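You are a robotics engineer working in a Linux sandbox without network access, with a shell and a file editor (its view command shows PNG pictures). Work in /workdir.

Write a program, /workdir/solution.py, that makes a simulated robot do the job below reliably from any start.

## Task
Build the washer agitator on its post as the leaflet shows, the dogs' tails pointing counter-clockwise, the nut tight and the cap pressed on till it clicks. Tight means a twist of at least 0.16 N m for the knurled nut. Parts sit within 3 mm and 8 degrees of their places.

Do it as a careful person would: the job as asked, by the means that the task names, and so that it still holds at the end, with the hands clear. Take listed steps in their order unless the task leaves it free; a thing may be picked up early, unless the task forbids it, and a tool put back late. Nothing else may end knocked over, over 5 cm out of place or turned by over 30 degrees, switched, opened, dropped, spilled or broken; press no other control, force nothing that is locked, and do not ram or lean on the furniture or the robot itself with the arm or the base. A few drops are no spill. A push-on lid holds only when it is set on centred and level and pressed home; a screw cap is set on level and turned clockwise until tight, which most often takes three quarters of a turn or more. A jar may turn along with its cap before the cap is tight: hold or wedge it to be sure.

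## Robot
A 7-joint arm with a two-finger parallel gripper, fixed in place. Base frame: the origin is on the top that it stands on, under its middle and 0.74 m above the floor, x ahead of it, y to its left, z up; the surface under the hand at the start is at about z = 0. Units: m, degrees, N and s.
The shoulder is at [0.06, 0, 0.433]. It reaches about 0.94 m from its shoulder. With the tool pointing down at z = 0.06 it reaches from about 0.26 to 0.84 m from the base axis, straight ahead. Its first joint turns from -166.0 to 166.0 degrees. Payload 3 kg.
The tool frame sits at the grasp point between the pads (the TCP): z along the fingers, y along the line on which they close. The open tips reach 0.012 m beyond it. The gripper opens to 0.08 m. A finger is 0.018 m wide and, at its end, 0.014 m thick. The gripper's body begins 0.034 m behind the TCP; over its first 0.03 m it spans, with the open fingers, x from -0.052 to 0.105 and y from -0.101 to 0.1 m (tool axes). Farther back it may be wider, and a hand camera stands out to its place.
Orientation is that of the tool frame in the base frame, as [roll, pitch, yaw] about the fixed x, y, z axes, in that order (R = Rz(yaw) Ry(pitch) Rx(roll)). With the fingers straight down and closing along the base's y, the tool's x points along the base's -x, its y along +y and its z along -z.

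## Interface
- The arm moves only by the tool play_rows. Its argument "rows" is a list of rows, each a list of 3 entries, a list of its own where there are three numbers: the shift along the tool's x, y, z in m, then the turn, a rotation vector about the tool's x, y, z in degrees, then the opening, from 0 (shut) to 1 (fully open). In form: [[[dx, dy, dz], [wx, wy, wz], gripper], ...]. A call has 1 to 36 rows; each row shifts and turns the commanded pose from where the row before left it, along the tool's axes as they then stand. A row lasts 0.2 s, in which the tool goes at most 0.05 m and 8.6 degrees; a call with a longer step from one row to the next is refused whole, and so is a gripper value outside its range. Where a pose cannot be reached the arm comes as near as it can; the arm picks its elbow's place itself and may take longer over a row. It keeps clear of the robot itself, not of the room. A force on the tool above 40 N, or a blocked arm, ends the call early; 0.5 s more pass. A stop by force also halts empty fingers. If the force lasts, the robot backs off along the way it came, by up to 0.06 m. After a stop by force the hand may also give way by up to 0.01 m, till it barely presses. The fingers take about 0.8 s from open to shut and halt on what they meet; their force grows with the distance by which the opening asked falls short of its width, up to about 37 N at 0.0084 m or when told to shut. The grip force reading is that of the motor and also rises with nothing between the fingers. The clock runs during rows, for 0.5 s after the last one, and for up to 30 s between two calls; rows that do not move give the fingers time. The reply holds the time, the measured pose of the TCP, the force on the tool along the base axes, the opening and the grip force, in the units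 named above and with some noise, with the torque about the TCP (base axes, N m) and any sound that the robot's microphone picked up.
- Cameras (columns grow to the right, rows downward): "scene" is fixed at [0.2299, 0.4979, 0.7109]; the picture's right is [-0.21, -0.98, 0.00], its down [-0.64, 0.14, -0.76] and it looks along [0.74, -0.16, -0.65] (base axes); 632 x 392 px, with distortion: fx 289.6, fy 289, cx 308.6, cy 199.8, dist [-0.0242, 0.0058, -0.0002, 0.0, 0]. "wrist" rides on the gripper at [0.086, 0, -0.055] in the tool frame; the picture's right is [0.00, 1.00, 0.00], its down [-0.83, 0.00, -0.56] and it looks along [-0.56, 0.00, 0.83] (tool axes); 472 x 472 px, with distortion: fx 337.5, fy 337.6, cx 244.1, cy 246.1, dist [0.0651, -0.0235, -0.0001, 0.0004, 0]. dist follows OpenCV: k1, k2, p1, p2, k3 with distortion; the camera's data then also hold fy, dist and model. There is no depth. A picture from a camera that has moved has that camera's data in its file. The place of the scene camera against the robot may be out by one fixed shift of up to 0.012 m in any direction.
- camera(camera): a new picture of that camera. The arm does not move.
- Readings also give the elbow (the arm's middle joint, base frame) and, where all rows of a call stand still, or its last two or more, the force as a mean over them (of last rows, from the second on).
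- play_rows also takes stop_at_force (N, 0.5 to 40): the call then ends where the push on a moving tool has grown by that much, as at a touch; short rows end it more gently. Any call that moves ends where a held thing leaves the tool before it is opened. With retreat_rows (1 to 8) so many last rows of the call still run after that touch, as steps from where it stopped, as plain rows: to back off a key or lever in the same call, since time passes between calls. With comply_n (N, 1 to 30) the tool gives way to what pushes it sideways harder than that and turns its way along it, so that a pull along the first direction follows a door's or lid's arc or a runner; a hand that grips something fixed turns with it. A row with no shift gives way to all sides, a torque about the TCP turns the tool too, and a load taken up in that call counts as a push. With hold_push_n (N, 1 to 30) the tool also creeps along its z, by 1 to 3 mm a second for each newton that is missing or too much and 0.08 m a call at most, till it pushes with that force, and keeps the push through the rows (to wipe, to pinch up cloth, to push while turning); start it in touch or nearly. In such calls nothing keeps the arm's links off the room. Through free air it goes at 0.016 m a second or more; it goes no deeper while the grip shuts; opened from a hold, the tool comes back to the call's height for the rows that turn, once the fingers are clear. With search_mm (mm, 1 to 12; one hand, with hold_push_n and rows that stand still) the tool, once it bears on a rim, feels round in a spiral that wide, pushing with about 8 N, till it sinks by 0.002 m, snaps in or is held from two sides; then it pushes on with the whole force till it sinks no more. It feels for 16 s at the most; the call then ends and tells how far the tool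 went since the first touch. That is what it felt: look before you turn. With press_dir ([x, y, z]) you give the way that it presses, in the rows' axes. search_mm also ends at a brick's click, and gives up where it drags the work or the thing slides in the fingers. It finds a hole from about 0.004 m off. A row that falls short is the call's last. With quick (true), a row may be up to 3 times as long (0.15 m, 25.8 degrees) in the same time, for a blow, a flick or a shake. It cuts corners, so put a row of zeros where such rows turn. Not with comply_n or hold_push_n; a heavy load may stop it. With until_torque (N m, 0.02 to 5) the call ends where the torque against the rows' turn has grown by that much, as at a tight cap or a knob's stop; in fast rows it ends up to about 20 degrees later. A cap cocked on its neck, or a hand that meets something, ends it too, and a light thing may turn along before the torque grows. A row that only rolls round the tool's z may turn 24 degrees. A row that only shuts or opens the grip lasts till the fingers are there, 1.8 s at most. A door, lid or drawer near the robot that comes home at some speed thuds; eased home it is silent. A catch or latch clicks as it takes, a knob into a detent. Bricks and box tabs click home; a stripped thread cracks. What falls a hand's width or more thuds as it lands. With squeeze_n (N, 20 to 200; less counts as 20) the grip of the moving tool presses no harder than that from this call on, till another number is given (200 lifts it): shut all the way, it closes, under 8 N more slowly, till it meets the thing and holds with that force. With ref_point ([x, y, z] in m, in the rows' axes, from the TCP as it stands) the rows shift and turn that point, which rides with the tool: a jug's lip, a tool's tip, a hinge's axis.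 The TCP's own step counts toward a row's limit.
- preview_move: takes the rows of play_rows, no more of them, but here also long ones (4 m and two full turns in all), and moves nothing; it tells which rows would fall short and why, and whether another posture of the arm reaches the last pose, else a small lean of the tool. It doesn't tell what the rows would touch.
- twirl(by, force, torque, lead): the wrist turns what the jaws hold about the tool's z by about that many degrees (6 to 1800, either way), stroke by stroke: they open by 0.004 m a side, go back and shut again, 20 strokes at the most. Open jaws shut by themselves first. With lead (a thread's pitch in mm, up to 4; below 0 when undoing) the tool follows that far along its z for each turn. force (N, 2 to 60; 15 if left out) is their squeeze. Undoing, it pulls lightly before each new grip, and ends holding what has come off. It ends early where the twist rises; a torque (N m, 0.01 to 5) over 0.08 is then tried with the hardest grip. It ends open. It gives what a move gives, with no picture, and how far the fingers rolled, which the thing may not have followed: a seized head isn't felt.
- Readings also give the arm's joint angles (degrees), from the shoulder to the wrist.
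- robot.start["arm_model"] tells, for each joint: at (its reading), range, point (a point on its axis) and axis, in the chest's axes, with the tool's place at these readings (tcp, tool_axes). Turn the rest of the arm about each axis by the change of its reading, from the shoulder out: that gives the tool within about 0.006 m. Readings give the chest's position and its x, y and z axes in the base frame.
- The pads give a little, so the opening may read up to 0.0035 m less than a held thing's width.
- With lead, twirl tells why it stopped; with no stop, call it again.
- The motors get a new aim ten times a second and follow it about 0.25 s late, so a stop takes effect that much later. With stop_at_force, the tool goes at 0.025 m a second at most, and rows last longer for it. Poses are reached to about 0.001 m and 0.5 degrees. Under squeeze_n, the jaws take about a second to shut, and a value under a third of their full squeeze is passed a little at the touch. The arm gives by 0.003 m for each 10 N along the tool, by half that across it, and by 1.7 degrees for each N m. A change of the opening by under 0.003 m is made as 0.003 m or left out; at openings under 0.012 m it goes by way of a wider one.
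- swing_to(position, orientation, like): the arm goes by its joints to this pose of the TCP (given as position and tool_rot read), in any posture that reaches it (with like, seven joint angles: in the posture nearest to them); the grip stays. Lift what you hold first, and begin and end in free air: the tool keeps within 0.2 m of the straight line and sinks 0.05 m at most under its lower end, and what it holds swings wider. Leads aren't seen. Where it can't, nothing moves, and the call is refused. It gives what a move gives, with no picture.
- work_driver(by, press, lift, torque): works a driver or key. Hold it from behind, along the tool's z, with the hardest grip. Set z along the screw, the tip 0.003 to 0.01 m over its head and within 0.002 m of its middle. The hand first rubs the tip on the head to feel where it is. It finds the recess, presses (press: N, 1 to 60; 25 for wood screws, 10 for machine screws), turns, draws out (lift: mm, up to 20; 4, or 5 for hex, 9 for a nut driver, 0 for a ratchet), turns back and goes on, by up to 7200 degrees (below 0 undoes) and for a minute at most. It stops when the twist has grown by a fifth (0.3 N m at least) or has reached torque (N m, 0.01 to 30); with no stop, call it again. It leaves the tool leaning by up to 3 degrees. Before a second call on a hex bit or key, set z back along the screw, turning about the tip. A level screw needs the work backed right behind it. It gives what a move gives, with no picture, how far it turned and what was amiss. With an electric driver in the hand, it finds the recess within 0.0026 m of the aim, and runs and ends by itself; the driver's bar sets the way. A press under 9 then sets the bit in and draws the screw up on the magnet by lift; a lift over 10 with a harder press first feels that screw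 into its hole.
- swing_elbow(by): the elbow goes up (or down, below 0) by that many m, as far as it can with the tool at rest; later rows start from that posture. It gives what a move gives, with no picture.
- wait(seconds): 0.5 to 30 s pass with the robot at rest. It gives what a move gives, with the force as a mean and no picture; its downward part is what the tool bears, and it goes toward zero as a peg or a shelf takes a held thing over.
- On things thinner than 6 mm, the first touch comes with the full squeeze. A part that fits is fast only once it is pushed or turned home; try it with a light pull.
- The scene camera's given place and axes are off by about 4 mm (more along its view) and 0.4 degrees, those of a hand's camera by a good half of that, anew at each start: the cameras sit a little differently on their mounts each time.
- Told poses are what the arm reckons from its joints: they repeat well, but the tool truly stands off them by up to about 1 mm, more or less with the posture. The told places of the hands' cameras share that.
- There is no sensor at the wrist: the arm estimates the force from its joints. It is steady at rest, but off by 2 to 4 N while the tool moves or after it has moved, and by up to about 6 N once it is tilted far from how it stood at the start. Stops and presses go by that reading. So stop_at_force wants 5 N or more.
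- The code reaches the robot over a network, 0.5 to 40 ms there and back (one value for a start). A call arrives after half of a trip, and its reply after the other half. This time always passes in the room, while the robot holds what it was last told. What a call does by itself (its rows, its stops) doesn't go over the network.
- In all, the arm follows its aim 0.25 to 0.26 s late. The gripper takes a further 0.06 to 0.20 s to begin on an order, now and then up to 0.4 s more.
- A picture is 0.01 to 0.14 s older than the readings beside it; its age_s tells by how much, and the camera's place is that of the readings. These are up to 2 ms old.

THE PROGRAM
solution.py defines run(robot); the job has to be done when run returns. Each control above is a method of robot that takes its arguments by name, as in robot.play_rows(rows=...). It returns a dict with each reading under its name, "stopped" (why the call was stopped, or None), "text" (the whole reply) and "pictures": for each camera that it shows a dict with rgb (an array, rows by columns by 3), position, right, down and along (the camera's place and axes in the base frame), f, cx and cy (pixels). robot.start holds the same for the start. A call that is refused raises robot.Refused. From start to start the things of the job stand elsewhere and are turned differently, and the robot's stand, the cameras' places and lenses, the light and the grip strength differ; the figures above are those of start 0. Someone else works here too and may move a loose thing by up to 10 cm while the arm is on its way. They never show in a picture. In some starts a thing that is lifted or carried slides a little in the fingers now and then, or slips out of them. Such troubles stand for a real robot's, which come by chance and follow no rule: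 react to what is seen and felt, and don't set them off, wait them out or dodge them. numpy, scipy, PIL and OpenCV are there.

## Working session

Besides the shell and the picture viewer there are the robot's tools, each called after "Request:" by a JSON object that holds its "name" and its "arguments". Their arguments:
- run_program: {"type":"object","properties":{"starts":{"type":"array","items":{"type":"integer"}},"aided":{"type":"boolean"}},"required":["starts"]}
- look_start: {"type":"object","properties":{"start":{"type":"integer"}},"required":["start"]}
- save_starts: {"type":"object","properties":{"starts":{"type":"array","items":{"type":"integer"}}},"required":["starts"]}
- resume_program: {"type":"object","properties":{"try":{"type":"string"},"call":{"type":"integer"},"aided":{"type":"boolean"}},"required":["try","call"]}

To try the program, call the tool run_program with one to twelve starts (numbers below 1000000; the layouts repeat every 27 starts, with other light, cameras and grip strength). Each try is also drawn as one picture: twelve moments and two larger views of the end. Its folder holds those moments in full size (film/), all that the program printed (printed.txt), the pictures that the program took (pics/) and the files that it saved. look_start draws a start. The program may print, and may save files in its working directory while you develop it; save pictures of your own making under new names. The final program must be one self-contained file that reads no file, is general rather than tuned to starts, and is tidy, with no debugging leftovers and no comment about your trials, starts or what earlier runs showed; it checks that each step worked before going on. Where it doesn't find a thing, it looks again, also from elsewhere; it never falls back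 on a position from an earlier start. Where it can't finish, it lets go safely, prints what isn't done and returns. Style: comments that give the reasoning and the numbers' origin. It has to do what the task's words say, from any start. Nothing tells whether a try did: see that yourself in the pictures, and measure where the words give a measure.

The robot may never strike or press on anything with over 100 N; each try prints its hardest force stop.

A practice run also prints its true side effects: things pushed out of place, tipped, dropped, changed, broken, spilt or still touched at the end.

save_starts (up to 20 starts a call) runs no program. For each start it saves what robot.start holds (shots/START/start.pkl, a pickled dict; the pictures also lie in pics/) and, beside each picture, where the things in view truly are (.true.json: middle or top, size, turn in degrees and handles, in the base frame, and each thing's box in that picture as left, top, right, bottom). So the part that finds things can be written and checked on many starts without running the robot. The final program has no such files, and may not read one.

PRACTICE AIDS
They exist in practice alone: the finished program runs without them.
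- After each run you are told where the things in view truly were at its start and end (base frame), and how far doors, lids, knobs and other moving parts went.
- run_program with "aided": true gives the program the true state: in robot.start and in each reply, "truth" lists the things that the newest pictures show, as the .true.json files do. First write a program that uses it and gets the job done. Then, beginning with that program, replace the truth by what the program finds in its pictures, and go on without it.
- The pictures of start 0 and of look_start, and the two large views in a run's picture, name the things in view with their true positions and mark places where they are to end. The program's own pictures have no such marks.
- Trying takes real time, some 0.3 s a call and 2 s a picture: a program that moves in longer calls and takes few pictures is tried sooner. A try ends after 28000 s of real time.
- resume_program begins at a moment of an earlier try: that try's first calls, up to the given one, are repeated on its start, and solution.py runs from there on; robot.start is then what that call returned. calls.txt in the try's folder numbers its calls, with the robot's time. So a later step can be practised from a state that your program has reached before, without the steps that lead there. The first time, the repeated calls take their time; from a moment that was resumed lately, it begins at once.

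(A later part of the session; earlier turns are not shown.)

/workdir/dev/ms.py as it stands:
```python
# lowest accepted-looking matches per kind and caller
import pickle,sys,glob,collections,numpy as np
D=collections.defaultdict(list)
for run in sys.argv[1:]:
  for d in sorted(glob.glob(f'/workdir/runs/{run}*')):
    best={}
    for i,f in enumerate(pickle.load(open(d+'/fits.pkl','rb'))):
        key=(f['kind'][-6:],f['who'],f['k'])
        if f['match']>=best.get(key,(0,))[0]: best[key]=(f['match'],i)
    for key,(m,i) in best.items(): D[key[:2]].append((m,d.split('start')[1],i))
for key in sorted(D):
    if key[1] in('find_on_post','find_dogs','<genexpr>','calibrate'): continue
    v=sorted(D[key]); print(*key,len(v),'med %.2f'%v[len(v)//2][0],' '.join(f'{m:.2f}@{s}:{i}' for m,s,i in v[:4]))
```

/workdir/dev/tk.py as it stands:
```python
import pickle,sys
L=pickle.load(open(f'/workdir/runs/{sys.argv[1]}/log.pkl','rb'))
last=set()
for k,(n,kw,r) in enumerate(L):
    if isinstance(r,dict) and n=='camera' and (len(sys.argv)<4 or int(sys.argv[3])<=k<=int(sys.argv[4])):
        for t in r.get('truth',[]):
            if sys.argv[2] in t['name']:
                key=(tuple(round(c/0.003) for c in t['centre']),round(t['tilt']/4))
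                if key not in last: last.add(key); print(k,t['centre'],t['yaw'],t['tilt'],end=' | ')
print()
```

Request:
{"name": "run_program", "arguments": {"starts": [67,66,78,71,79], "aided": true}}

```text
start 67: the program ran to its end; ended at 591 s after 311 calls; force stops 0; side effects: none; picture: runs/040_start67/film.png
truly, at the start (base frame, m): bearing ring middle [0.783, 0.082, 0.005], turned 82.0 degrees; ratchet cam middle [0.637, 0.079, 0.017], turned -59.0 degrees; ratchet dog middle [0.488, 0.182, 0.006], turned -67.0 degrees; ratchet dog middle [0.789, -0.001, 0.006], turned 124.0 degrees; ratchet dog middle [0.733, 0.196, 0.006], turned 37.0 degrees; ratchet dog middle [0.772, -0.119, 0.006], turned -128.0 degrees; dog keeper middle [0.648, -0.062, 0.008], turned -48.0 degrees; spiral auger middle [0.3, 0.05, 0.041], turned -78.0 degrees; knurled nut middle [0.319, -0.126, 0.01], turned -50.0 degrees; agitator cap middle [0.173, 0.098, 0.016], turned 67.0 degrees
truly, at the end (base frame, m): spiral auger middle [0.49, -0.014, 0.091], turned -91.0 degrees; agitator cap middle [0.49, -0.02, 0.141], turned 52.0 degrees; leaflet middle [0.417, -0.352, 0.133], turned -170.0 degrees
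The agitator is built.
calls 312 real 428 cpu 49

start 66: the program ran to its end; ended at 704 s after 376 calls; force stops 0; side effects: none; picture: runs/040_start66/film.png
truly, at the start (base frame, m): bearing ring middle [0.598, 0.068, 0.005], turned 109.0 degrees; ratchet cam middle [0.523, -0.131, 0.017], turned -95.0 degrees; ratchet dog middle [0.397, 0.149, 0.006], turned -8.0 degrees; ratchet dog middle [0.604, 0.138, 0.006], turned 69.0 degrees; ratchet dog middle [0.59, -0.021, 0.006], turned -57.0 degrees; ratchet dog middle [0.71, 0.162, 0.006], turned -109.0 degrees; dog keeper middle [0.767, -0.004, 0.008], turned 38.0 degrees; spiral auger middle [0.205, 0.011, 0.041], turned -16.0 degrees; knurled nut middle [0.34, 0.08, 0.01], turned 112.0 degrees; agitator cap middle [0.33, 0.174, 0.016], turned 149.0 degrees
truly, at the end (base frame, m): spiral auger middle [0.435, 0.031, 0.091], turned -16.0 degrees; agitator cap middle [0.44, 0.029, 0.141], turned 119.0 degrees; leaflet middle [0.429, -0.299, 0.133], turned -180.0 degrees
Fitting the bearing ring: the bearing ring is not where it was.
The agitator is built.
calls 377 real 493 cpu 72

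start 78: the program ran to its end; ended at 571 s after 305 calls; force stops 0; side effects: none; picture: runs/040_start78/film.png
truly, at the start (base frame, m): bearing ring middle [0.566, 0.269, 0.005], turned 37.0 degrees; ratchet cam middle [0.687, -0.021, 0.017], turned 86.0 degrees; ratchet dog middle [0.474, 0.128, 0.006], turned 91.0 degrees; ratchet dog middle [0.722, -0.104, 0.006], turned 49.0 degrees; ratchet dog middle [0.587, 0.171, 0.006], turned -7.0 degrees; ratchet dog middle [0.799, -0.08, 0.006], turned 173.0 degrees; dog keeper middle [0.883, 0.162, 0.008], turned 4.0 degrees; spiral auger middle [0.268, -0.05, 0.041], turned -8.0 degrees; knurled nut middle [0.381, -0.126, 0.01], turned -128.0 degrees; agitator cap middle [0.344, 0.17, 0.016], turned -33.0 degrees
truly, at the end (base frame, m): spiral auger middle [0.484, 0.03, 0.091], turned 7.0 degrees; agitator cap middle [0.489, 0.03, 0.141], turned -60.0 degrees; leaflet middle [0.535, -0.281, 0.133], turned -176.0 degrees
The agitator is built.
calls 306 real 399 cpu 50

start 71: the program ran to its end; ended at 570 s after 301 calls; force stops 0; side effects: none; picture: runs/040_start71/film.png
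truly, at the start (base frame, m): bearing ring middle [0.533, 0.312, 0.005], turned 107.0 degrees; ratchet cam middle [0.461, -0.013, 0.017], turned -110.0 degrees; ratchet dog middle [0.694, 0.193, 0.006], turned -7.0 degrees; ratchet dog middle [0.835, 0.187, 0.006], turned 168.0 degrees; ratchet dog middle [0.615, 0.014, 0.006], turned -85.0 degrees; ratchet dog middle [0.616, 0.346, 0.006], turned -106.0 degrees; dog keeper middle [0.81, 0.017, 0.008], turned -126.0 degrees; spiral auger middle [0.271, 0.097, 0.041], turned -159.0 degrees; knurled nut middle [0.344, 0.213, 0.01], turned -84.0 degrees; agitator cap middle [0.306, 0.311, 0.016], turned -154.0 degrees; leaflet middle [0.505, -0.211, 0.133], turned -171.0 degrees
truly, at the end (base frame, m): spiral auger middle [0.496, 0.131, 0.091], turned -174.0 degrees; agitator cap middle [0.49, 0.131, 0.141], turned 176.0 degrees; leaflet middle [0.505, -0.211, 0.133], turned -171.0 degrees
The agitator is built.
calls 302 real 410 cpu 47

start 79: the program ran to its end; ended at 727 s after 419 calls; force stops 0; side effects: none; picture: runs/040_start79/film.png
truly, at the start (base frame, m): bearing ring middle [0.755, 0.094, 0.005], turned -109.0 degrees; ratchet cam middle [0.536, 0.257, 0.017], turned -46.0 degrees; ratchet dog middle [0.442, 0.256, 0.006], turned -113.0 degrees; ratchet dog middle [0.622, 0.18, 0.006], turned 93.0 degrees; ratchet dog middle [0.649, 0.218, 0.006], turned 79.0 degrees; ratchet dog middle [0.592, -0.039, 0.006], turned -102.0 degrees; dog keeper middle [0.86, 0.107, 0.008], turned 91.0 degrees; spiral auger middle [0.354, -0.037, 0.041], turned 152.0 degrees; knurled nut middle [0.27, 0.095, 0.01], turned -43.0 degrees; agitator cap middle [0.358, 0.24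, 0.016], turned 104.0 degrees
truly, at the end (base frame, m): spiral auger middle [0.496, 0.077, 0.091], turned 153.0 degrees; agitator cap middle [0.491, 0.08, 0.141], turned 104.0 degrees; leaflet middle [0.529, -0.274, 0.133], turned 172.0 degrees
Fitting the ratchet dog: a move was cut short (stopped in row 5: the held thing left the tool; the commanded pose is now the measured one).
Fitting the dog keeper: a move was cut short (stopped in row 8: the held thing left the tool; the commanded pose is now the measured one).
Fitting the spiral auger: the spiral auger has slid in the fingers.
The agitator is built.
calls 420 real 508 cpu 67
```

```bash
cd /workdir/dev; python3 vf.py 040 | cut -c1-200; grep -n "TROUBLE" -B6 ../runs/040_start66*/notes.txt | cut -c1-180 | head -14; python3 tk.py 040_start66 "bearing ring" | head -5; du -sh ../runs; df -h /workdir | tail -1
```

```text
040_start66  ring 1/55/0 cam 1/77/0 keeper 1/85/0 nut 1/137/0 camyaw 0 dogs [(1, 70), (0, 70), (0, 70), (0, 70)] ccw [15, 15, 15, 14]
040_start67  ring 1/55/0 cam 0/77/0 keeper 1/85/0 nut 0/137/0 camyaw -2 dogs [(0, 70), (-2, 70), (-1, 70), (-1, 70)] ccw [12, 15, 13, 13]
040_start71  ring 1/55/0 cam 1/77/0 keeper 1/85/0 nut 1/137/0 camyaw 0 dogs [(0, 70), (0, 70), (0, 70), (1, 70)] ccw [16, 17, 12, 12]
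040_start78  ring 1/55/0 cam 1/77/0 keeper 2/85/0 nut 1/137/0 camyaw 1 dogs [(0, 70), (0, 70), (0, 70), (0, 70)] ccw [15, 17, 12, 16]
040_start79  ring 0/55/0 cam 1/77/0 keeper 1/85/0 nut 1/137/0 camyaw -1 dogs [(0, 70), (0, 70), (1, 70), (0, 70)] ccw [12, 16, 12, 15]
37-  #26 play_ 1  t47.8 p[634.6 66.4 169.8] F[-1.8, 0.8, 1.6] o72.0 g0.1  
38-  #27 swing 0  t49.2 p[646.5 54.1 66.8] F[-1.6, 1.2, 2.1] o72.0 g0.0 [1, 68, 1, 65, 11, 90, 12] 
39- L16 #28 g ring m0.89 p[598.1 68.0 -0.5] yaw-0.0 lean0.0 d[0.4 0.2 0.0] r[-0.  0. -0.]
40-  #29 play_ 6  t51.0 p[622.8 61.4 41.8] F[-1.8, 1.8, 2.7] o72.0 g0.1  
41-  #30 play_ 9 {'stop_at_force': 8} t53.4 p[599.5 67.4 16.1] F[-0.6, 1.1, 2.2] o72.0 g0.1  
42- L17 #31 g ring m0.01 p[598.2 67.9 -0.5] yaw-0.0 lean0.0 d[0.1 -0.1 0.0] r[-0. -0.  0.]
43:TROUBLE in pick: the bearing ring is not where it was
44:TROUBLE in install: the bearing ring is not where it was
3 [0.598, 0.068, 0.005] 109.0 0 | 28 [0.607, 0.059, 0.005] 108.0 0 | 31 [0.642, 0.024, 0.005] 111.0 0 | 62 [0.655, 0.048, 0.046] 111.0 0 | 67 [0.44, 0.03, 0.167] 66.0 0 | 70 [0.44, 0.03, 0.069] 66.0 0 | 73 [0.44, 0.031, 0.055] 66.0 0 | 
10G	../runs
/dev/vda        252G   12G   70G  15% /
```

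Request:
{"name": "run_program", "arguments": {"starts": [81,82,83,84,85,86,87,88,89,90,91,92], "aided": true}}

```text
start 81: the program ran to its end; ended at 607 s after 338 calls; force stops 0; side effects: none; picture: runs/041_start81/film.png
truly, at the start (base frame, m): bearing ring middle [0.416, 0.257, 0.005], turned -115.0 degrees; ratchet cam middle [0.765, 0.195, 0.017], turned -174.0 degrees; ratchet dog middle [0.671, 0.251, 0.006], turned -178.0 degrees; ratchet dog middle [0.853, 0.09, 0.006], turned -122.0 degrees; ratchet dog middle [0.64, -0.045, 0.006], turned -23.0 degrees; ratchet dog middle [0.749, 0.001, 0.006], turned -150.0 degrees; dog keeper middle [0.704, 0.087, 0.008], turned 168.0 degrees; spiral auger middle [0.498, -0.009, 0.041], turned -81.0 degrees; knurled nut middle [0.403, 0.127, 0.01], turned 107.0 degrees; agitator cap middle [0.583, 0.281, 0.016], turned -100.0 degrees; leaflet middle [0.562, -0.231, 0.133], turned -178.0 degrees
truly, at the end (base frame, m): spiral auger middle [0.537, 0.136, 0.091], turned -67.0 degrees; agitator cap middle [0.539, 0.13, 0.141], turned -53.0 degrees; leaflet middle [0.562, -0.231, 0.133], turned -178.0 degrees
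Fitting the cap: a move was cut short (stopped in row 4: the held thing left the tool; the commanded pose is now the measured one).
The agitator is built.
calls 339 real 550 cpu 55

start 82: the program ran to its end; ended at 702 s after 381 calls; force stops 0; side effects: none; picture: runs/041_start82/film.png
truly, at the start (base frame, m): bearing ring middle [0.779, 0.159, 0.005], turned 9.0 degrees; ratchet cam middle [0.505, 0.199, 0.017], turned -9.0 degrees; ratchet dog middle [0.887, 0.116, 0.006], turned 137.0 degrees; ratchet dog middle [0.728, 0.096, 0.006], turned -177.0 degrees; ratchet dog middle [0.831, 0.047, 0.006], turned 39.0 degrees; ratchet dog middle [0.725, -0.052, 0.006], turned -120.0 degrees; dog keeper middle [0.597, -0.145, 0.008], turned 66.0 degrees; spiral auger middle [0.378, 0.007, 0.041], turned -111.0 degrees; knurled nut middle [0.696, 0.0, 0.01], turned 126.0 degrees; agitator cap middle [0.38, 0.219, 0.016], turned -161.0 degrees
truly, at the end (base frame, m): spiral auger middle [0.541, 0.035, 0.091], turned -113.0 degrees; agitator cap middle [0.539, 0.03, 0.141], turned -161.0 degrees; leaflet middle [0.565, -0.328, 0.133], turned -178.0 degrees
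Fitting the ratchet dog: a move was cut short (the held thing left the tool; the commanded pose is now the measured one).
The agitator is built.
calls 382 real 589 cpu 72

start 83: the program ran to its end; ended at 652 s after 355 calls; force stops 0; side effects: none; picture: runs/041_start83/film.png
truly, at the start (base frame, m): bearing ring middle [0.703, 0.193, 0.005], turned -116.0 degrees; ratchet cam middle [0.379, 0.115, 0.017], turned 87.0 degrees; ratchet dog middle [0.312, 0.204, 0.006], turned 0.0 degrees; ratchet dog middle [0.219, 0.26, 0.006], turned -136.0 degrees; ratchet dog middle [0.514, -0.007, 0.006], turned -149.0 degrees; ratchet dog middle [0.431, 0.012, 0.006], turned -72.0 degrees; dog keeper middle [0.409, 0.385, 0.008], turned 126.0 degrees; spiral auger middle [0.639, 0.306, 0.041], turned -152.0 degrees; knurled nut middle [0.581, 0.454, 0.01], turned -136.0 degrees; agitator cap middle [0.822, 0.373, 0.016], turned 143.0 degrees
truly, at the end (base frame, m): spiral auger middle [0.488, 0.239, 0.091], turned -92.0 degrees; agitator cap middle [0.488, 0.233, 0.141], turned -172.0 degrees; leaflet middle [0.212, 0.459, 0.133], turned 43.0 degrees
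The agitator is built.
calls 356 real 592 cpu 60

start 84: the program ran to its end; ended at 896 s after 505 calls; force stops 0; side effects: none; picture: runs/041_start84/film.png
truly, at the start (base frame, m): bearing ring middle [0.342, 0.364, 0.005], turned 123.0 degrees; ratchet cam middle [0.486, 0.446, 0.017], turned -85.0 degrees; ratchet dog middle [0.245, 0.246, 0.006], turned 22.0 degrees; ratchet dog middle [0.641, 0.558, 0.006], turned -72.0 degrees; ratchet dog middle [0.622, 0.611, 0.006], turned -157.0 degrees; ratchet dog middle [0.402, 0.403, 0.006], turned -123.0 degrees; dog keeper middle [0.743, 0.288, 0.008], turned -177.0 degrees; spiral auger middle [0.309, 0.13, 0.041], turned -19.0 degrees; knurled nut middle [0.298, 0.312, 0.01], turned -110.0 degrees; agitator cap middle [0.202, 0.288, 0.016], turned -132.0 degrees
truly, at the end (base frame, m): spiral auger middle [0.426, 0.264, 0.091], turned -23.0 degrees; agitator cap middle [0.431, 0.262, 0.141], turned -180.0 degrees; leaflet middle [0.599, -0.045, 0.133], turned -150.0 degrees
Fitting the ratchet cam: the ratchet cam is not where it was.
Fitting the ratchet dog: a move was cut short (the held thing left the tool; the commanded pose is now the measured one).
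Fitting the ratchet dog: a move was cut short (the held thing left the tool; the commanded pose is now the measured one).
Fitting the spiral auger: a move was cut short (stopped in row 7: the held thing left the tool; the commanded pose is now the measured one).
The agitator is built.
calls 506 real 752 cpu 106

start 85: the program ran to its end; ended at 630 s after 336 calls; force stops 0; side effects: none; picture: runs/041_start85/film.png
truly, at the start (base frame, m): bearing ring middle [0.61, 0.167, 0.005], turned 75.0 degrees; ratchet cam middle [0.874, 0.034, 0.017], turned -94.0 degrees; ratchet dog middle [0.667, 0.185, 0.006], turned -166.0 degrees; ratchet dog middle [0.661, -0.034, 0.006], turned 19.0 degrees; ratchet dog middle [0.733, 0.241, 0.006], turned 70.0 degrees; ratchet dog middle [0.813, 0.148, 0.006], turned 62.0 degrees; dog keeper middle [0.739, 0.069, 0.008], turned 31.0 degrees; spiral auger middle [0.328, -0.021, 0.041], turned -90.0 degrees; knurled nut middle [0.375, 0.233, 0.01], turned -26.0 degrees; agitator cap middle [0.482, 0.193, 0.016], turned 79.0 degrees; leaflet middle [0.554, -0.296, 0.133], turned -176.0 degrees
truly, at the end (base frame, m): spiral auger middle [0.54, 0.036, 0.091], turned -90.0 degrees; agitator cap middle [0.54, 0.03, 0.141], turned 79.0 degrees; leaflet middle [0.554, -0.296, 0.133], turned -176.0 degrees
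Fitting the ratchet cam: the ratchet cam is not where it was.
The agitator is built.
calls 337 real 570 cpu 59

start 86: the program ran to its end; ended at 587 s after 312 calls; force stops 0; side effects: none; picture: runs/041_start86/film.png
truly, at the start (base frame, m): bearing ring middle [0.303, -0.128, 0.005], turned 56.0 degrees; ratchet cam middle [0.461, -0.457, 0.017], turned 57.0 degrees; ratchet dog middle [0.045, -0.275, 0.006], turned 128.0 degrees; ratchet dog middle [0.146, -0.32, 0.006], turned -120.0 degrees; ratchet dog middle [0.227, -0.434, 0.006], turned 76.0 degrees; ratchet dog middle [0.247, -0.372, 0.006], turned 46.0 degrees; dog keeper middle [0.336, -0.291, 0.008], turned 102.0 degrees; spiral auger middle [0.717, -0.279, 0.041], turned -35.0 degrees; knurled nut middle [0.579, -0.408, 0.01], turned -73.0 degrees; agitator cap middle [0.723, -0.45, 0.016], turned 167.0 degrees; leaflet middle [0.606, 0.047, 0.133], turned -3.0 degrees
truly, at the end (base frame, m): spiral auger middle [0.511, -0.275, 0.091], turned -106.0 degrees; agitator cap middle [0.51, -0.28, 0.141], turned 17.0 degrees; leaflet middle [0.606, 0.047, 0.133], turned -3.0 degrees
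The agitator is built.
calls 313 real 522 cpu 52

start 87: the program ran to its end; ended at 602 s after 333 calls; force stops 0; side effects: none; picture: runs/041_start87/film.png
truly, at the start (base frame, m): bearing ring middle [0.735, -0.353, 0.005], turned -93.0 degrees; ratchet cam middle [0.601, -0.288, 0.017], turned 42.0 degrees; ratchet dog middle [0.619, -0.601, 0.006], turned -66.0 degrees; ratchet dog middle [0.581, -0.398, 0.006], turned -160.0 degrees; ratchet dog middle [0.522, -0.233, 0.006], turned -139.0 degrees; ratchet dog middle [0.492, -0.459, 0.006], turned -82.0 degrees; dog keeper middle [0.63, -0.466, 0.008], turned 54.0 degrees; spiral auger middle [0.295, -0.238, 0.041], turned 37.0 degrees; knurled nut middle [0.437, -0.123, 0.01], turned 105.0 degrees; agitator cap middle [0.369, -0.083, 0.016], turned 15.0 degrees
truly, at the end (base frame, m): spiral auger middle [0.434, -0.329, 0.091], turned 38.0 degrees; agitator cap middle [0.439, -0.325, 0.141], turned -15.0 degrees; leaflet middle [0.287, -0.58, 0.133], turned 129.0 degrees
The agitator is built.
calls 334 real 540 cpu 57

start 88: the program ran to its end; ended at 627 s after 328 calls; force stops 0; side effects: none; picture: runs/041_start88/film.png
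truly, at the start (base frame, m): bearing ring middle [0.377, 0.156, 0.005], turned 81.0 degrees; ratchet cam middle [0.617, 0.027, 0.017], turned 21.0 degrees; ratchet dog middle [0.625, -0.104, 0.006], turned -145.0 degrees; ratchet dog middle [0.439, 0.187, 0.006], turned -9.0 degrees; ratchet dog middle [0.883, -0.064, 0.006], turned 36.0 degrees; ratchet dog middle [0.698, 0.076, 0.006], turned -169.0 degrees; dog keeper middle [0.784, 0.084, 0.008], turned -151.0 degrees; spiral auger middle [0.473, -0.152, 0.041], turned 177.0 degrees; knurled nut middle [0.343, 0.069, 0.01], turned -137.0 degrees; agitator cap middle [0.259, -0.015, 0.016], turned -29.0 degrees; leaflet middle [0.552, -0.349, 0.133], turned 175.0 degrees
truly, at the end (base frame, m): spiral auger middle [0.496, -0.019, 0.091], turned -168.0 degrees; agitator cap middle [0.491, -0.02, 0.141], turned -29.0 degrees; leaflet middle [0.552, -0.349, 0.133], turned 175.0 degrees
The agitator is built.
calls 329 real 576 cpu 59

start 89: the program ran to its end; ended at 626 s after 326 calls; force stops 0; side effects: none; picture: runs/041_start89/film.png
truly, at the start (base frame, m): bearing ring middle [0.345, 0.326, 0.005], turned -139.0 degrees; ratchet cam middle [0.345, 0.77, 0.017], turned -80.0 degrees; ratchet dog middle [0.422, 0.697, 0.006], turned 174.0 degrees; ratchet dog middle [0.304, 0.588, 0.006], turned -147.0 degrees; ratchet dog middle [0.385, 0.462, 0.006], turned 59.0 degrees; ratchet dog middle [0.269, 0.621, 0.006], turned -162.0 degrees; dog keeper middle [0.489, 0.487, 0.008], turned -38.0 degrees; spiral auger middle [0.05, 0.305, 0.041], turned -47.0 degrees; knurled nut middle [0.013, 0.435, 0.01], turned 33.0 degrees; agitator cap middle [0.102, 0.473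, 0.016], turned -83.0 degrees; leaflet middle [0.439, 0.177, 0.133], turned -132.0 degrees
truly, at the end (base frame, m): spiral auger middle [0.217, 0.409, 0.091], turned -66.0 degrees; agitator cap middle [0.219, 0.404, 0.141], turned -83.0 degrees; leaflet middle [0.439, 0.177, 0.133], turned -132.0 degrees
Fitting the bearing ring: the bearing ring is not where it was.
The agitator is built.
calls 327 real 566 cpu 58

start 90: the program ran to its end; ended at 699 s after 393 calls; force stops 0; side effects: none; picture: runs/041_start90/film.png
truly, at the start (base frame, m): bearing ring middle [0.534, 0.205, 0.005], turned -126.0 degrees; ratchet cam middle [0.801, 0.076, 0.017], turned -113.0 degrees; ratchet dog middle [0.767, 0.198, 0.006], turned 138.0 degrees; ratchet dog middle [0.892, -0.056, 0.006], turned 51.0 degrees; ratchet dog middle [0.816, -0.045, 0.006], turned -55.0 degrees; ratchet dog middle [0.848, 0.18, 0.006], turned -9.0 degrees; dog keeper middle [0.686, 0.144, 0.008], turned -106.0 degrees; spiral auger middle [0.354, 0.058, 0.041], turned -32.0 degrees; knurled nut middle [0.436, -0.088, 0.01], turned -77.0 degrees; agitator cap middle [0.364, 0.198, 0.016], turned 86.0 degrees
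truly, at the end (base frame, m): spiral auger middle [0.537, 0.034, 0.091], turned -51.0 degrees; agitator cap middle [0.54, 0.03, 0.141], turned 86.0 degrees; leaflet middle [0.571, -0.28, 0.133], turned 179.0 degrees
Fitting the ratchet dog: a move was cut short (the held thing left the tool; the commanded pose is now the measured one).
The agitator is built.
calls 394 real 614 cpu 77

start 91: the program ran to its end; ended at 633 s after 342 calls; force stops 0; side effects: none; picture: runs/041_start91/film.png
truly, at the start (base frame, m): bearing ring middle [0.436, -0.444, 0.005], turned 121.0 degrees; ratchet cam middle [0.501, -0.107, 0.017], turned 50.0 degrees; ratchet dog middle [0.681, -0.425, 0.006], turned -15.0 degrees; ratchet dog middle [0.638, -0.27, 0.006], turned 31.0 degrees; ratchet dog middle [0.504, -0.397, 0.006], turned -147.0 degrees; ratchet dog middle [0.709, -0.326, 0.006], turned -171.0 degrees; dog keeper middle [0.574, -0.523, 0.008], turned -62.0 degrees; spiral auger middle [0.349, -0.075, 0.041], turned -117.0 degrees; knurled nut middle [0.259, 0.026, 0.01], turned 57.0 degrees; agitator cap middle [0.305, -0.352, 0.016], turned -99.0 degrees; leaflet middle [0.158, -0.46, 0.133], turned 137.0 degrees
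truly, at the end (base frame, m): spiral auger middle [0.442, -0.251, 0.091], turned -132.0 degrees; agitator cap middle [0.439, -0.255, 0.141], turned -69.0 degrees; leaflet middle [0.158, -0.46, 0.133], turned 137.0 degrees
Fitting the ratchet dog: the ratchet dog has slid in the fingers.
The agitator is built.
calls 343 real 586 cpu 61

start 92: the program ran to its end; ended at 624 s after 333 calls; force stops 0; side effects: none; picture: runs/041_start92/film.png
truly, at the start (base frame, m): bearing ring middle [0.801, 0.208, 0.005], turned -174.0 degrees; ratchet cam middle [0.812, 0.087, 0.017], turned 10.0 degrees; ratchet dog middle [0.732, 0.289, 0.006], turned -131.0 degrees; ratchet dog middle [0.7, 0.147, 0.006], turned -180.0 degrees; ratchet dog middle [0.562, 0.268, 0.006], turned 45.0 degrees; ratchet dog middle [0.664, 0.283, 0.006], turned 96.0 degrees; dog keeper middle [0.587, 0.004, 0.008], turned -165.0 degrees; spiral auger middle [0.362, 0.094, 0.041], turned -177.0 degrees; knurled nut middle [0.274, 0.254, 0.01], turned 58.0 degrees; agitator cap middle [0.353, 0.243, 0.016], turned -93.0 degrees; leaflet middle [0.5, -0.17, 0.133], turned -178.0 degrees
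truly, at the end (base frame, m): spiral auger middle [0.496, 0.129, 0.091], turned 166.0 degrees; agitator cap middle [0.491, 0.13, 0.141], turned -123.0 degrees; leaflet middle [0.5, -0.17, 0.133], turned -178.0 degrees
Fitting the ratchet dog: the ratchet dog is not where it was.
The agitator is built.
calls 334 real 565 cpu 61
```

```bash
cd /workdir/dev; python3 vf.py 041 | cut -c1-200; python3 ms.py 041 2>&1 | tail -14 | cut -c1-220
```

```text
041_start81  ring 1/55/0 cam 2/77/0 keeper 1/85/0 nut 1/137/0 camyaw 0 dogs [(0, 70), (0, 70), (1, 70), (0, 70)] ccw [12, 15, 13, 18]
041_start82  ring 2/55/0 cam 1/77/0 keeper 2/85/0 nut 1/137/0 camyaw -1 dogs [(0, 70), (-2, 70), (-1, 70), (-1, 70)] ccw [14, 11, 16, 14]
041_start83  ring 1/55/0 cam 1/77/0 keeper 1/85/0 nut 0/137/0 camyaw 2 dogs [(3, 70), (0, 70), (2, 70), (5, 70)] ccw [13, 15, 14, 12]
041_start84  ring 1/55/0 cam 1/77/0 keeper 1/85/0 nut 0/137/0 camyaw -1 dogs [(0, 70), (-1, 70), (-1, 70), (1, 70)] ccw [13, 16, 17, 11]
041_start85  ring 1/55/0 cam 0/77/0 keeper 0/85/0 nut 0/137/0 camyaw 0 dogs [(-1, 70), (2, 70), (-2, 70), (0, 70)] ccw [16, 12, 15, 14]
041_start86  ring 1/55/0 cam 0/77/0 keeper 0/85/0 nut 0/137/0 camyaw -0 dogs [(-1, 70), (0, 70), (-2, 70), (0, 70)] ccw [13, 13, 15, 15]
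041_start87  ring 1/55/0 cam 1/77/0 keeper 0/85/0 nut 0/137/0 camyaw 1 dogs [(0, 70), (0, 70), (0, 70), (1, 70)] ccw [15, 15, 14, 14]
041_start88  ring 1/55/0 cam 0/77/0 keeper 1/85/0 nut 1/137/0 camyaw -1 dogs [(0, 70), (0, 70), (0, 70), (0, 70)] ccw [15, 14, 14, 15]
041_start89  ring 1/55/0 cam 1/77/0 keeper 2/85/0 nut 1/137/0 camyaw 1 dogs [(0, 70), (1, 70), (2, 70), (0, 70)] ccw [15, 16, 12, 12]
041_start90  ring 1/55/0 cam 0/77/0 keeper 1/85/0 nut 0/137/0 camyaw 0 dogs [(-1, 70), (-1, 70), (4, 70), (1, 70)] ccw [15, 15, 10, 13]
041_start91  ring 1/55/0 cam 1/77/0 keeper 1/85/0 nut 1/137/0 camyaw 0 dogs [(0, 70), (4, 70), (0, 70), (0, 70)] ccw [13, 12, 15, 13]
041_start92  ring 1/55/0 cam 1/77/0 keeper 1/85/0 nut 1/137/0 camyaw 1 dogs [(1, 70), (0, 70), (0, 70), (0, 70)] ccw [14, 17, 14, 13]
et cam hover 96 med 0.88 0.71@91:104 0.74@92:103 0.75@82:121 0.75@81:62
et cam measure 48 med 0.85 0.69@81:30 0.69@84:59 0.73@91:28 0.74@82:33
et cam set_on 12 med 0.89 0.79@81:35 0.85@85:64 0.86@84:64 0.88@88:35
et dog bench_measure 147 med 1.00 0.79@88:14 0.81@81:36 0.83@85:14 0.87@85:25
et dog check_place 131 med 1.00 0.00@92:71 0.81@90:110 0.81@88:87 0.82@86:72
et dog measure 210 med 0.84 0.00@82:123 0.00@84:168 0.00@85:108 0.00@88:46
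g ring bench_measure 13 med 0.90 0.65@82:13 0.70@92:13 0.72@87:13 0.78@83:13
g ring check_place 25 med 0.83 0.00@89:14 0.48@89:31 0.52@90:15 0.53@88:17
g ring measure 48 med 0.83 0.56@81:18 0.56@82:20 0.60@91:18 0.62@85:18
g ring set_on 12 med 0.92 0.83@82:27 0.85@85:23 0.88@92:25 0.88@89:38
keeper bench_measure 21 med 1.00 0.75@81:71 0.80@81:25 0.89@81:104 0.90@88:68
keeper check_place 24 med 0.96 0.45@91:114 0.47@88:108 0.56@86:103 0.61@90:131
keeper measure 48 med 0.86 0.64@91:116 0.64@81:108 0.66@86:107 0.69@83:112
keeper set_on 12 med 0.87 0.60@83:113 0.63@86:110 0.78@89:124 0.79@81:113
```

Request:
{"name": "run_program", "arguments": {"starts": [93,94,95,96,97,98,99,100,101,102,103,104], "aided": true}}

```text
start 93: the program ran to its end; ended at 649 s after 344 calls; force stops 0; side effects: none; picture: runs/042_start93/film.png
truly, at the start (base frame, m): bearing ring middle [0.598, 0.068, 0.005], turned 109.0 degrees; ratchet cam middle [0.523, -0.131, 0.017], turned -95.0 degrees; ratchet dog middle [0.397, 0.149, 0.006], turned -8.0 degrees; ratchet dog middle [0.604, 0.138, 0.006], turned 69.0 degrees; ratchet dog middle [0.59, -0.021, 0.006], turned -57.0 degrees; ratchet dog middle [0.71, 0.162, 0.006], turned -109.0 degrees; dog keeper middle [0.767, -0.004, 0.008], turned 38.0 degrees; spiral auger middle [0.205, 0.011, 0.041], turned -16.0 degrees; knurled nut middle [0.34, 0.08, 0.01], turned 112.0 degrees; agitator cap middle [0.33, 0.174, 0.016], turned 149.0 degrees; leaflet middle [0.429, -0.299, 0.133], turned -180.0 degrees
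truly, at the end (base frame, m): spiral auger middle [0.435, 0.032, 0.091], turned -16.0 degrees; agitator cap middle [0.44, 0.03, 0.141], turned 120.0 degrees; leaflet middle [0.429, -0.299, 0.133], turned -180.0 degrees
The agitator is built.
calls 345 real 510 cpu 60

start 94: the program ran to its end; ended at 608 s after 318 calls; force stops 0; side effects: none; picture: runs/042_start94/film.png
truly, at the start (base frame, m): bearing ring middle [0.783, 0.082, 0.005], turned 82.0 degrees; ratchet cam middle [0.637, 0.079, 0.017], turned -59.0 degrees; ratchet dog middle [0.488, 0.182, 0.006], turned -67.0 degrees; ratchet dog middle [0.789, -0.001, 0.006], turned 124.0 degrees; ratchet dog middle [0.733, 0.196, 0.006], turned 37.0 degrees; ratchet dog middle [0.772, -0.119, 0.006], turned -128.0 degrees; dog keeper middle [0.648, -0.062, 0.008], turned -48.0 degrees; spiral auger middle [0.3, 0.05, 0.041], turned -78.0 degrees; knurled nut middle [0.319, -0.126, 0.01], turned -50.0 degrees; agitator cap middle [0.173, 0.098, 0.016], turned 67.0 degrees; leaflet middle [0.417, -0.352, 0.133], turned -170.0 degrees
truly, at the end (base frame, m): spiral auger middle [0.491, -0.014, 0.091], turned -92.0 degrees; agitator cap middle [0.491, -0.02, 0.141], turned 52.0 degrees; leaflet middle [0.417, -0.352, 0.133], turned -170.0 degrees
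The agitator is built.
calls 319 real 512 cpu 46

start 95: the program ran to its end; ended at 705 s after 381 calls; force stops 2, the hardest at 40 N; side effects: none; picture: runs/042_start95/film.png
truly, at the start (base frame, m): bearing ring middle [0.729, 0.149, 0.005], turned -31.0 degrees; ratchet cam middle [0.341, 0.107, 0.017], turned 71.0 degrees; ratchet dog middle [0.855, 0.055, 0.006], turned 45.0 degrees; ratchet dog middle [0.596, 0.169, 0.006], turned -68.0 degrees; ratchet dog middle [0.768, 0.066, 0.006], turned 174.0 degrees; ratchet dog middle [0.637, -0.048, 0.006], turned -98.0 degrees; dog keeper middle [0.559, -0.129, 0.008], turned 109.0 degrees; spiral auger middle [0.31, -0.079, 0.041], turned -35.0 degrees; knurled nut middle [0.254, 0.203, 0.01], turned -2.0 degrees; agitator cap middle [0.632, 0.069, 0.016], turned -127.0 degrees; leaflet middle [0.388, -0.32, 0.133], turned 175.0 degrees
truly, at the end (base frame, m): spiral auger middle [0.486, 0.032, 0.091], turned -20.0 degrees; agitator cap middle [0.491, 0.03, 0.141], turned -127.0 degrees; leaflet middle [0.388, -0.32, 0.133], turned 175.0 degrees
Fitting the ratchet cam: a move was cut short (the force on the tool passed its limit at 40 N (the readings are from after the stop); the commanded pose is now the measured one).
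Fitting the ratchet cam: a move was cut short (stopped in row 4: the force on the tool passed its limit at 40 N (the readings are from after the stop); the commanded pose is now the measured one).
The agitator is built.
calls 382 real 545 cpu 64

start 96: the program ran to its end; ended at 616 s after 339 calls; force stops 0; side effects: none; picture: runs/042_start96/film.png
truly, at the start (base frame, m): bearing ring middle [0.843, 0.18, 0.005], turned 137.0 degrees; ratchet cam middle [0.593, -0.012, 0.017], turned -87.0 degrees; ratchet dog middle [0.667, 0.347, 0.006], turned 111.0 degrees; ratchet dog middle [0.456, 0.25, 0.006], turned 16.0 degrees; ratchet dog middle [0.684, 0.069, 0.006], turned 50.0 degrees; ratchet dog middle [0.609, 0.297, 0.006], turned 45.0 degrees; dog keeper middle [0.461, -0.028, 0.008], turned 131.0 degrees; spiral auger middle [0.26, 0.074, 0.041], turned -112.0 degrees; knurled nut middle [0.501, 0.311, 0.01], turned -93.0 degrees; agitator cap middle [0.271, 0.222, 0.016], turned -154.0 degrees
truly, at the end (base frame, m): spiral auger middle [0.442, 0.136, 0.091], turned -109.0 degrees; agitator cap middle [0.44, 0.131, 0.141], turned 176.0 degrees; leaflet middle [0.561, -0.197, 0.133], turned -179.0 degrees
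The agitator is built.
calls 340 real 546 cpu 53

start 97: the program ran to its end; ended at 593 s after 322 calls; force stops 0; side effects: none; picture: runs/042_start97/film.png
truly, at the start (base frame, m): bearing ring middle [0.598, -0.007, 0.005], turned -37.0 degrees; ratchet cam middle [0.558, -0.114, 0.017], turned 163.0 degrees; ratchet dog middle [0.628, 0.151, 0.006], turned -42.0 degrees; ratchet dog middle [0.715, -0.004, 0.006], turned 55.0 degrees; ratchet dog middle [0.384, -0.092, 0.006], turned -12.0 degrees; ratchet dog middle [0.563, 0.177, 0.006], turned 110.0 degrees; dog keeper middle [0.855, -0.012, 0.008], turned 132.0 degrees; spiral auger middle [0.259, 0.045, 0.041], turned 177.0 degrees; knurled nut middle [0.307, 0.18, 0.01], turned -150.0 degrees; agitator cap middle [0.431, 0.204, 0.016], turned 108.0 degrees
truly, at the end (base frame, m): spiral auger middle [0.446, 0.029, 0.091], turned 162.0 degrees; agitator cap middle [0.44, 0.03, 0.141], turned 78.0 degrees; leaflet middle [0.434, -0.307, 0.133], turned -175.0 degrees
The agitator is built.
calls 323 real 471 cpu 52

start 98: the program ran to its end; ended at 576 s after 304 calls; force stops 0; side effects: none; picture: runs/042_start98/film.png
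truly, at the start (base frame, m): bearing ring middle [0.533, 0.312, 0.005], turned 107.0 degrees; ratchet cam middle [0.461, -0.013, 0.017], turned -110.0 degrees; ratchet dog middle [0.694, 0.193, 0.006], turned -7.0 degrees; ratchet dog middle [0.835, 0.187, 0.006], turned 168.0 degrees; ratchet dog middle [0.615, 0.014, 0.006], turned -85.0 degrees; ratchet dog middle [0.616, 0.346, 0.006], turned -106.0 degrees; dog keeper middle [0.81, 0.017, 0.008], turned -126.0 degrees; spiral auger middle [0.271, 0.097, 0.041], turned -159.0 degrees; knurled nut middle [0.344, 0.213, 0.01], turned -84.0 degrees; agitator cap middle [0.306, 0.311, 0.016], turned -154.0 degrees; leaflet middle [0.505, -0.211, 0.133], turned -171.0 degrees
truly, at the end (base frame, m): spiral auger middle [0.496, 0.131, 0.091], turned -174.0 degrees; agitator cap middle [0.49, 0.13, 0.141], turned 146.0 degrees; leaflet middle [0.505, -0.211, 0.133], turned -171.0 degrees
The agitator is built.
calls 305 real 510 cpu 45

start 99: the program ran to its end; ended at 603 s after 320 calls; force stops 0; side effects: none; picture: runs/042_start99/film.png
truly, at the start (base frame, m): bearing ring middle [0.382, 0.18, 0.005], turned -116.0 degrees; ratchet cam middle [0.852, 0.064, 0.017], turned -16.0 degrees; ratchet dog middle [0.774, -0.078, 0.006], turned -76.0 degrees; ratchet dog middle [0.599, 0.213, 0.006], turned 180.0 degrees; ratchet dog middle [0.496, 0.183, 0.006], turned -135.0 degrees; ratchet dog middle [0.816, 0.194, 0.006], turned -80.0 degrees; dog keeper middle [0.495, -0.124, 0.008], turned 9.0 degrees; spiral auger middle [0.31, -0.11, 0.041], turned 149.0 degrees; knurled nut middle [0.644, 0.185, 0.01], turned -91.0 degrees; agitator cap middle [0.264, 0.059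, 0.016], turned 28.0 degrees; leaflet middle [0.578, -0.316, 0.133], turned 177.0 degrees
truly, at the end (base frame, m): spiral auger middle [0.496, 0.03, 0.091], turned 180.0 degrees; agitator cap middle [0.49, 0.03, 0.141], turned 13.0 degrees; leaflet middle [0.578, -0.316, 0.133], turned 177.0 degrees
The agitator is built.
calls 321 real 523 cpu 52

start 100: the program ran to its end; ended at 665 s after 369 calls; force stops 0; side effects: none; picture: runs/042_start100/film.png
truly, at the start (base frame, m): bearing ring middle [0.619, 0.265, 0.005], turned 176.0 degrees; ratchet cam middle [0.689, 0.113, 0.017], turned 2.0 degrees; ratchet dog middle [0.789, 0.337, 0.006], turned 11.0 degrees; ratchet dog middle [0.703, 0.211, 0.006], turned -34.0 degrees; ratchet dog middle [0.491, -0.026, 0.006], turned 145.0 degrees; ratchet dog middle [0.852, 0.146, 0.006], turned -20.0 degrees; dog keeper middle [0.627, -0.018, 0.008], turned 54.0 degrees; spiral auger middle [0.315, 0.161, 0.041], turned -87.0 degrees; knurled nut middle [0.479, 0.268, 0.01], turned -58.0 degrees; agitator cap middle [0.416, -0.011, 0.016], turned -99.0 degrees; leaflet middle [0.438, -0.22, 0.133], turned 174.0 degrees
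truly, at the end (base frame, m): spiral auger middle [0.491, 0.135, 0.091], turned -102.0 degrees; agitator cap middle [0.49, 0.129, 0.141], turned -98.0 degrees; leaflet middle [0.438, -0.22, 0.133], turned 174.0 degrees
Fitting the bearing ring: the bearing ring is not where it was.
The agitator is built.
calls 370 real 573 cpu 63

start 101: the program ran to its end; ended at 642 s after 349 calls; force stops 0; side effects: none; picture: runs/042_start101/film.png
truly, at the start (base frame, m): bearing ring middle [0.719, 0.097, 0.005], turned 111.0 degrees; ratchet cam middle [0.65, -0.123, 0.017], turned 44.0 degrees; ratchet dog middle [0.595, 0.227, 0.006], turned -117.0 degrees; ratchet dog middle [0.651, -0.001, 0.006], turned 70.0 degrees; ratchet dog middle [0.488, 0.154, 0.006], turned 136.0 degrees; ratchet dog middle [0.87, 0.194, 0.006], turned 134.0 degrees; dog keeper middle [0.834, -0.082, 0.008], turned -68.0 degrees; spiral auger middle [0.349, 0.148, 0.041], turned 33.0 degrees; knurled nut middle [0.58, 0.155, 0.01], turned -8.0 degrees; agitator cap middle [0.47, 0.228, 0.016], turned 88.0 degrees; leaflet middle [0.501, -0.32, 0.133], turned -173.0 degrees
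truly, at the end (base frame, m): spiral auger middle [0.535, 0.03, 0.091], turned 0.0 degrees; agitator cap middle [0.54, 0.03, 0.141], turned 43.0 degrees; leaflet middle [0.501, -0.32, 0.133], turned -173.0 degrees
The agitator is built.
calls 350 real 512 cpu 59

start 102: the program ran to its end; ended at 749 s after 395 calls; force stops 0; side effects: none; picture: runs/042_start102/film.png
truly, at the start (base frame, m): bearing ring middle [0.698, 0.228, 0.005], turned -153.0 degrees; ratchet cam middle [0.243, 0.143, 0.017], turned -124.0 degrees; ratchet dog middle [0.729, -0.002, 0.006], turned -130.0 degrees; ratchet dog middle [0.51, 0.212, 0.006], turned 4.0 degrees; ratchet dog middle [0.625, 0.26, 0.006], turned -62.0 degrees; ratchet dog middle [0.716, -0.063, 0.006], turned -41.0 degrees; dog keeper middle [0.635, 0.103, 0.008], turned -167.0 degrees; spiral auger middle [0.283, -0.046, 0.041], turned 72.0 degrees; knurled nut middle [0.434, 0.285, 0.01], turned -3.0 degrees; agitator cap middle [0.361, 0.233, 0.016], turned -46.0 degrees
truly, at the end (base frame, m): spiral auger middle [0.442, 0.075, 0.091], turned 102.0 degrees; agitator cap middle [0.44, 0.08, 0.141], turned -92.0 degrees; leaflet middle [0.42, -0.258, 0.133], turned 178.0 degrees
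Fitting the ratchet dog: a move was cut short (the held thing left the tool; the commanded pose is now the measured one).
Fitting the ratchet dog: a move was cut short (the held thing left the tool; the commanded pose is now the measured one).
The agitator is built.
calls 396 real 633 cpu 67

start 103: the program ran to its end; ended at 565 s after 304 calls; force stops 0; side effects: none; picture: runs/042_start103/film.png
truly, at the start (base frame, m): bearing ring middle [0.697, 0.353, 0.005], turned 118.0 degrees; ratchet cam middle [0.597, 0.274, 0.017], turned -26.0 degrees; ratchet dog middle [0.56, 0.448, 0.006], turned -20.0 degrees; ratchet dog middle [0.508, 0.434, 0.006], turned -128.0 degrees; ratchet dog middle [0.542, 0.582, 0.006], turned -94.0 degrees; ratchet dog middle [0.629, 0.384, 0.006], turned -52.0 degrees; dog keeper middle [0.387, 0.445, 0.008], turned 176.0 degrees; spiral auger middle [0.318, 0.163, 0.041], turned -99.0 degrees; knurled nut middle [0.338, 0.337, 0.01], turned 74.0 degrees; agitator cap middle [0.214, 0.312, 0.016], turned -135.0 degrees
truly, at the end (base frame, m): spiral auger middle [0.433, 0.267, 0.091], turned -99.0 degrees; agitator cap middle [0.432, 0.262, 0.141], turned -135.0 degrees; leaflet middle [0.739, 0.122, 0.133], turned -143.0 degrees
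The agitator is built.
calls 305 real 476 cpu 46

start 104: the program ran to its end; ended at 644 s after 337 calls; force stops 0; side effects: none; picture: runs/042_start104/film.png
truly, at the start (base frame, m): bearing ring middle [0.478, 0.448, 0.005], turned 105.0 degrees; ratchet cam middle [0.485, 0.703, 0.017], turned 135.0 degrees; ratchet dog middle [0.243, 0.659, 0.006], turned 97.0 degrees; ratchet dog middle [0.426, 0.377, 0.006], turned 170.0 degrees; ratchet dog middle [0.519, 0.612, 0.006], turned 118.0 degrees; ratchet dog middle [0.431, 0.555, 0.006], turned -11.0 degrees; dog keeper middle [0.635, 0.505, 0.008], turned 134.0 degrees; spiral auger middle [0.197, 0.266, 0.041], turned 44.0 degrees; knurled nut middle [0.095, 0.457, 0.01], turned 31.0 degrees; agitator cap middle [0.162, 0.567, 0.016], turned -101.0 degrees; leaflet middle [0.434, 0.163, 0.133], turned -138.0 degrees
truly, at the end (base frame, m): spiral auger middle [0.286, 0.469, 0.091], turned 44.0 degrees; agitator cap middle [0.29, 0.473, 0.141], turned -131.0 degrees; leaflet middle [0.434, 0.163, 0.133], turned -138.0 degrees
Fitting the knurled nut: the knurled nut is not where it was.
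The agitator is built.
calls 338 real 509 cpu 50
```

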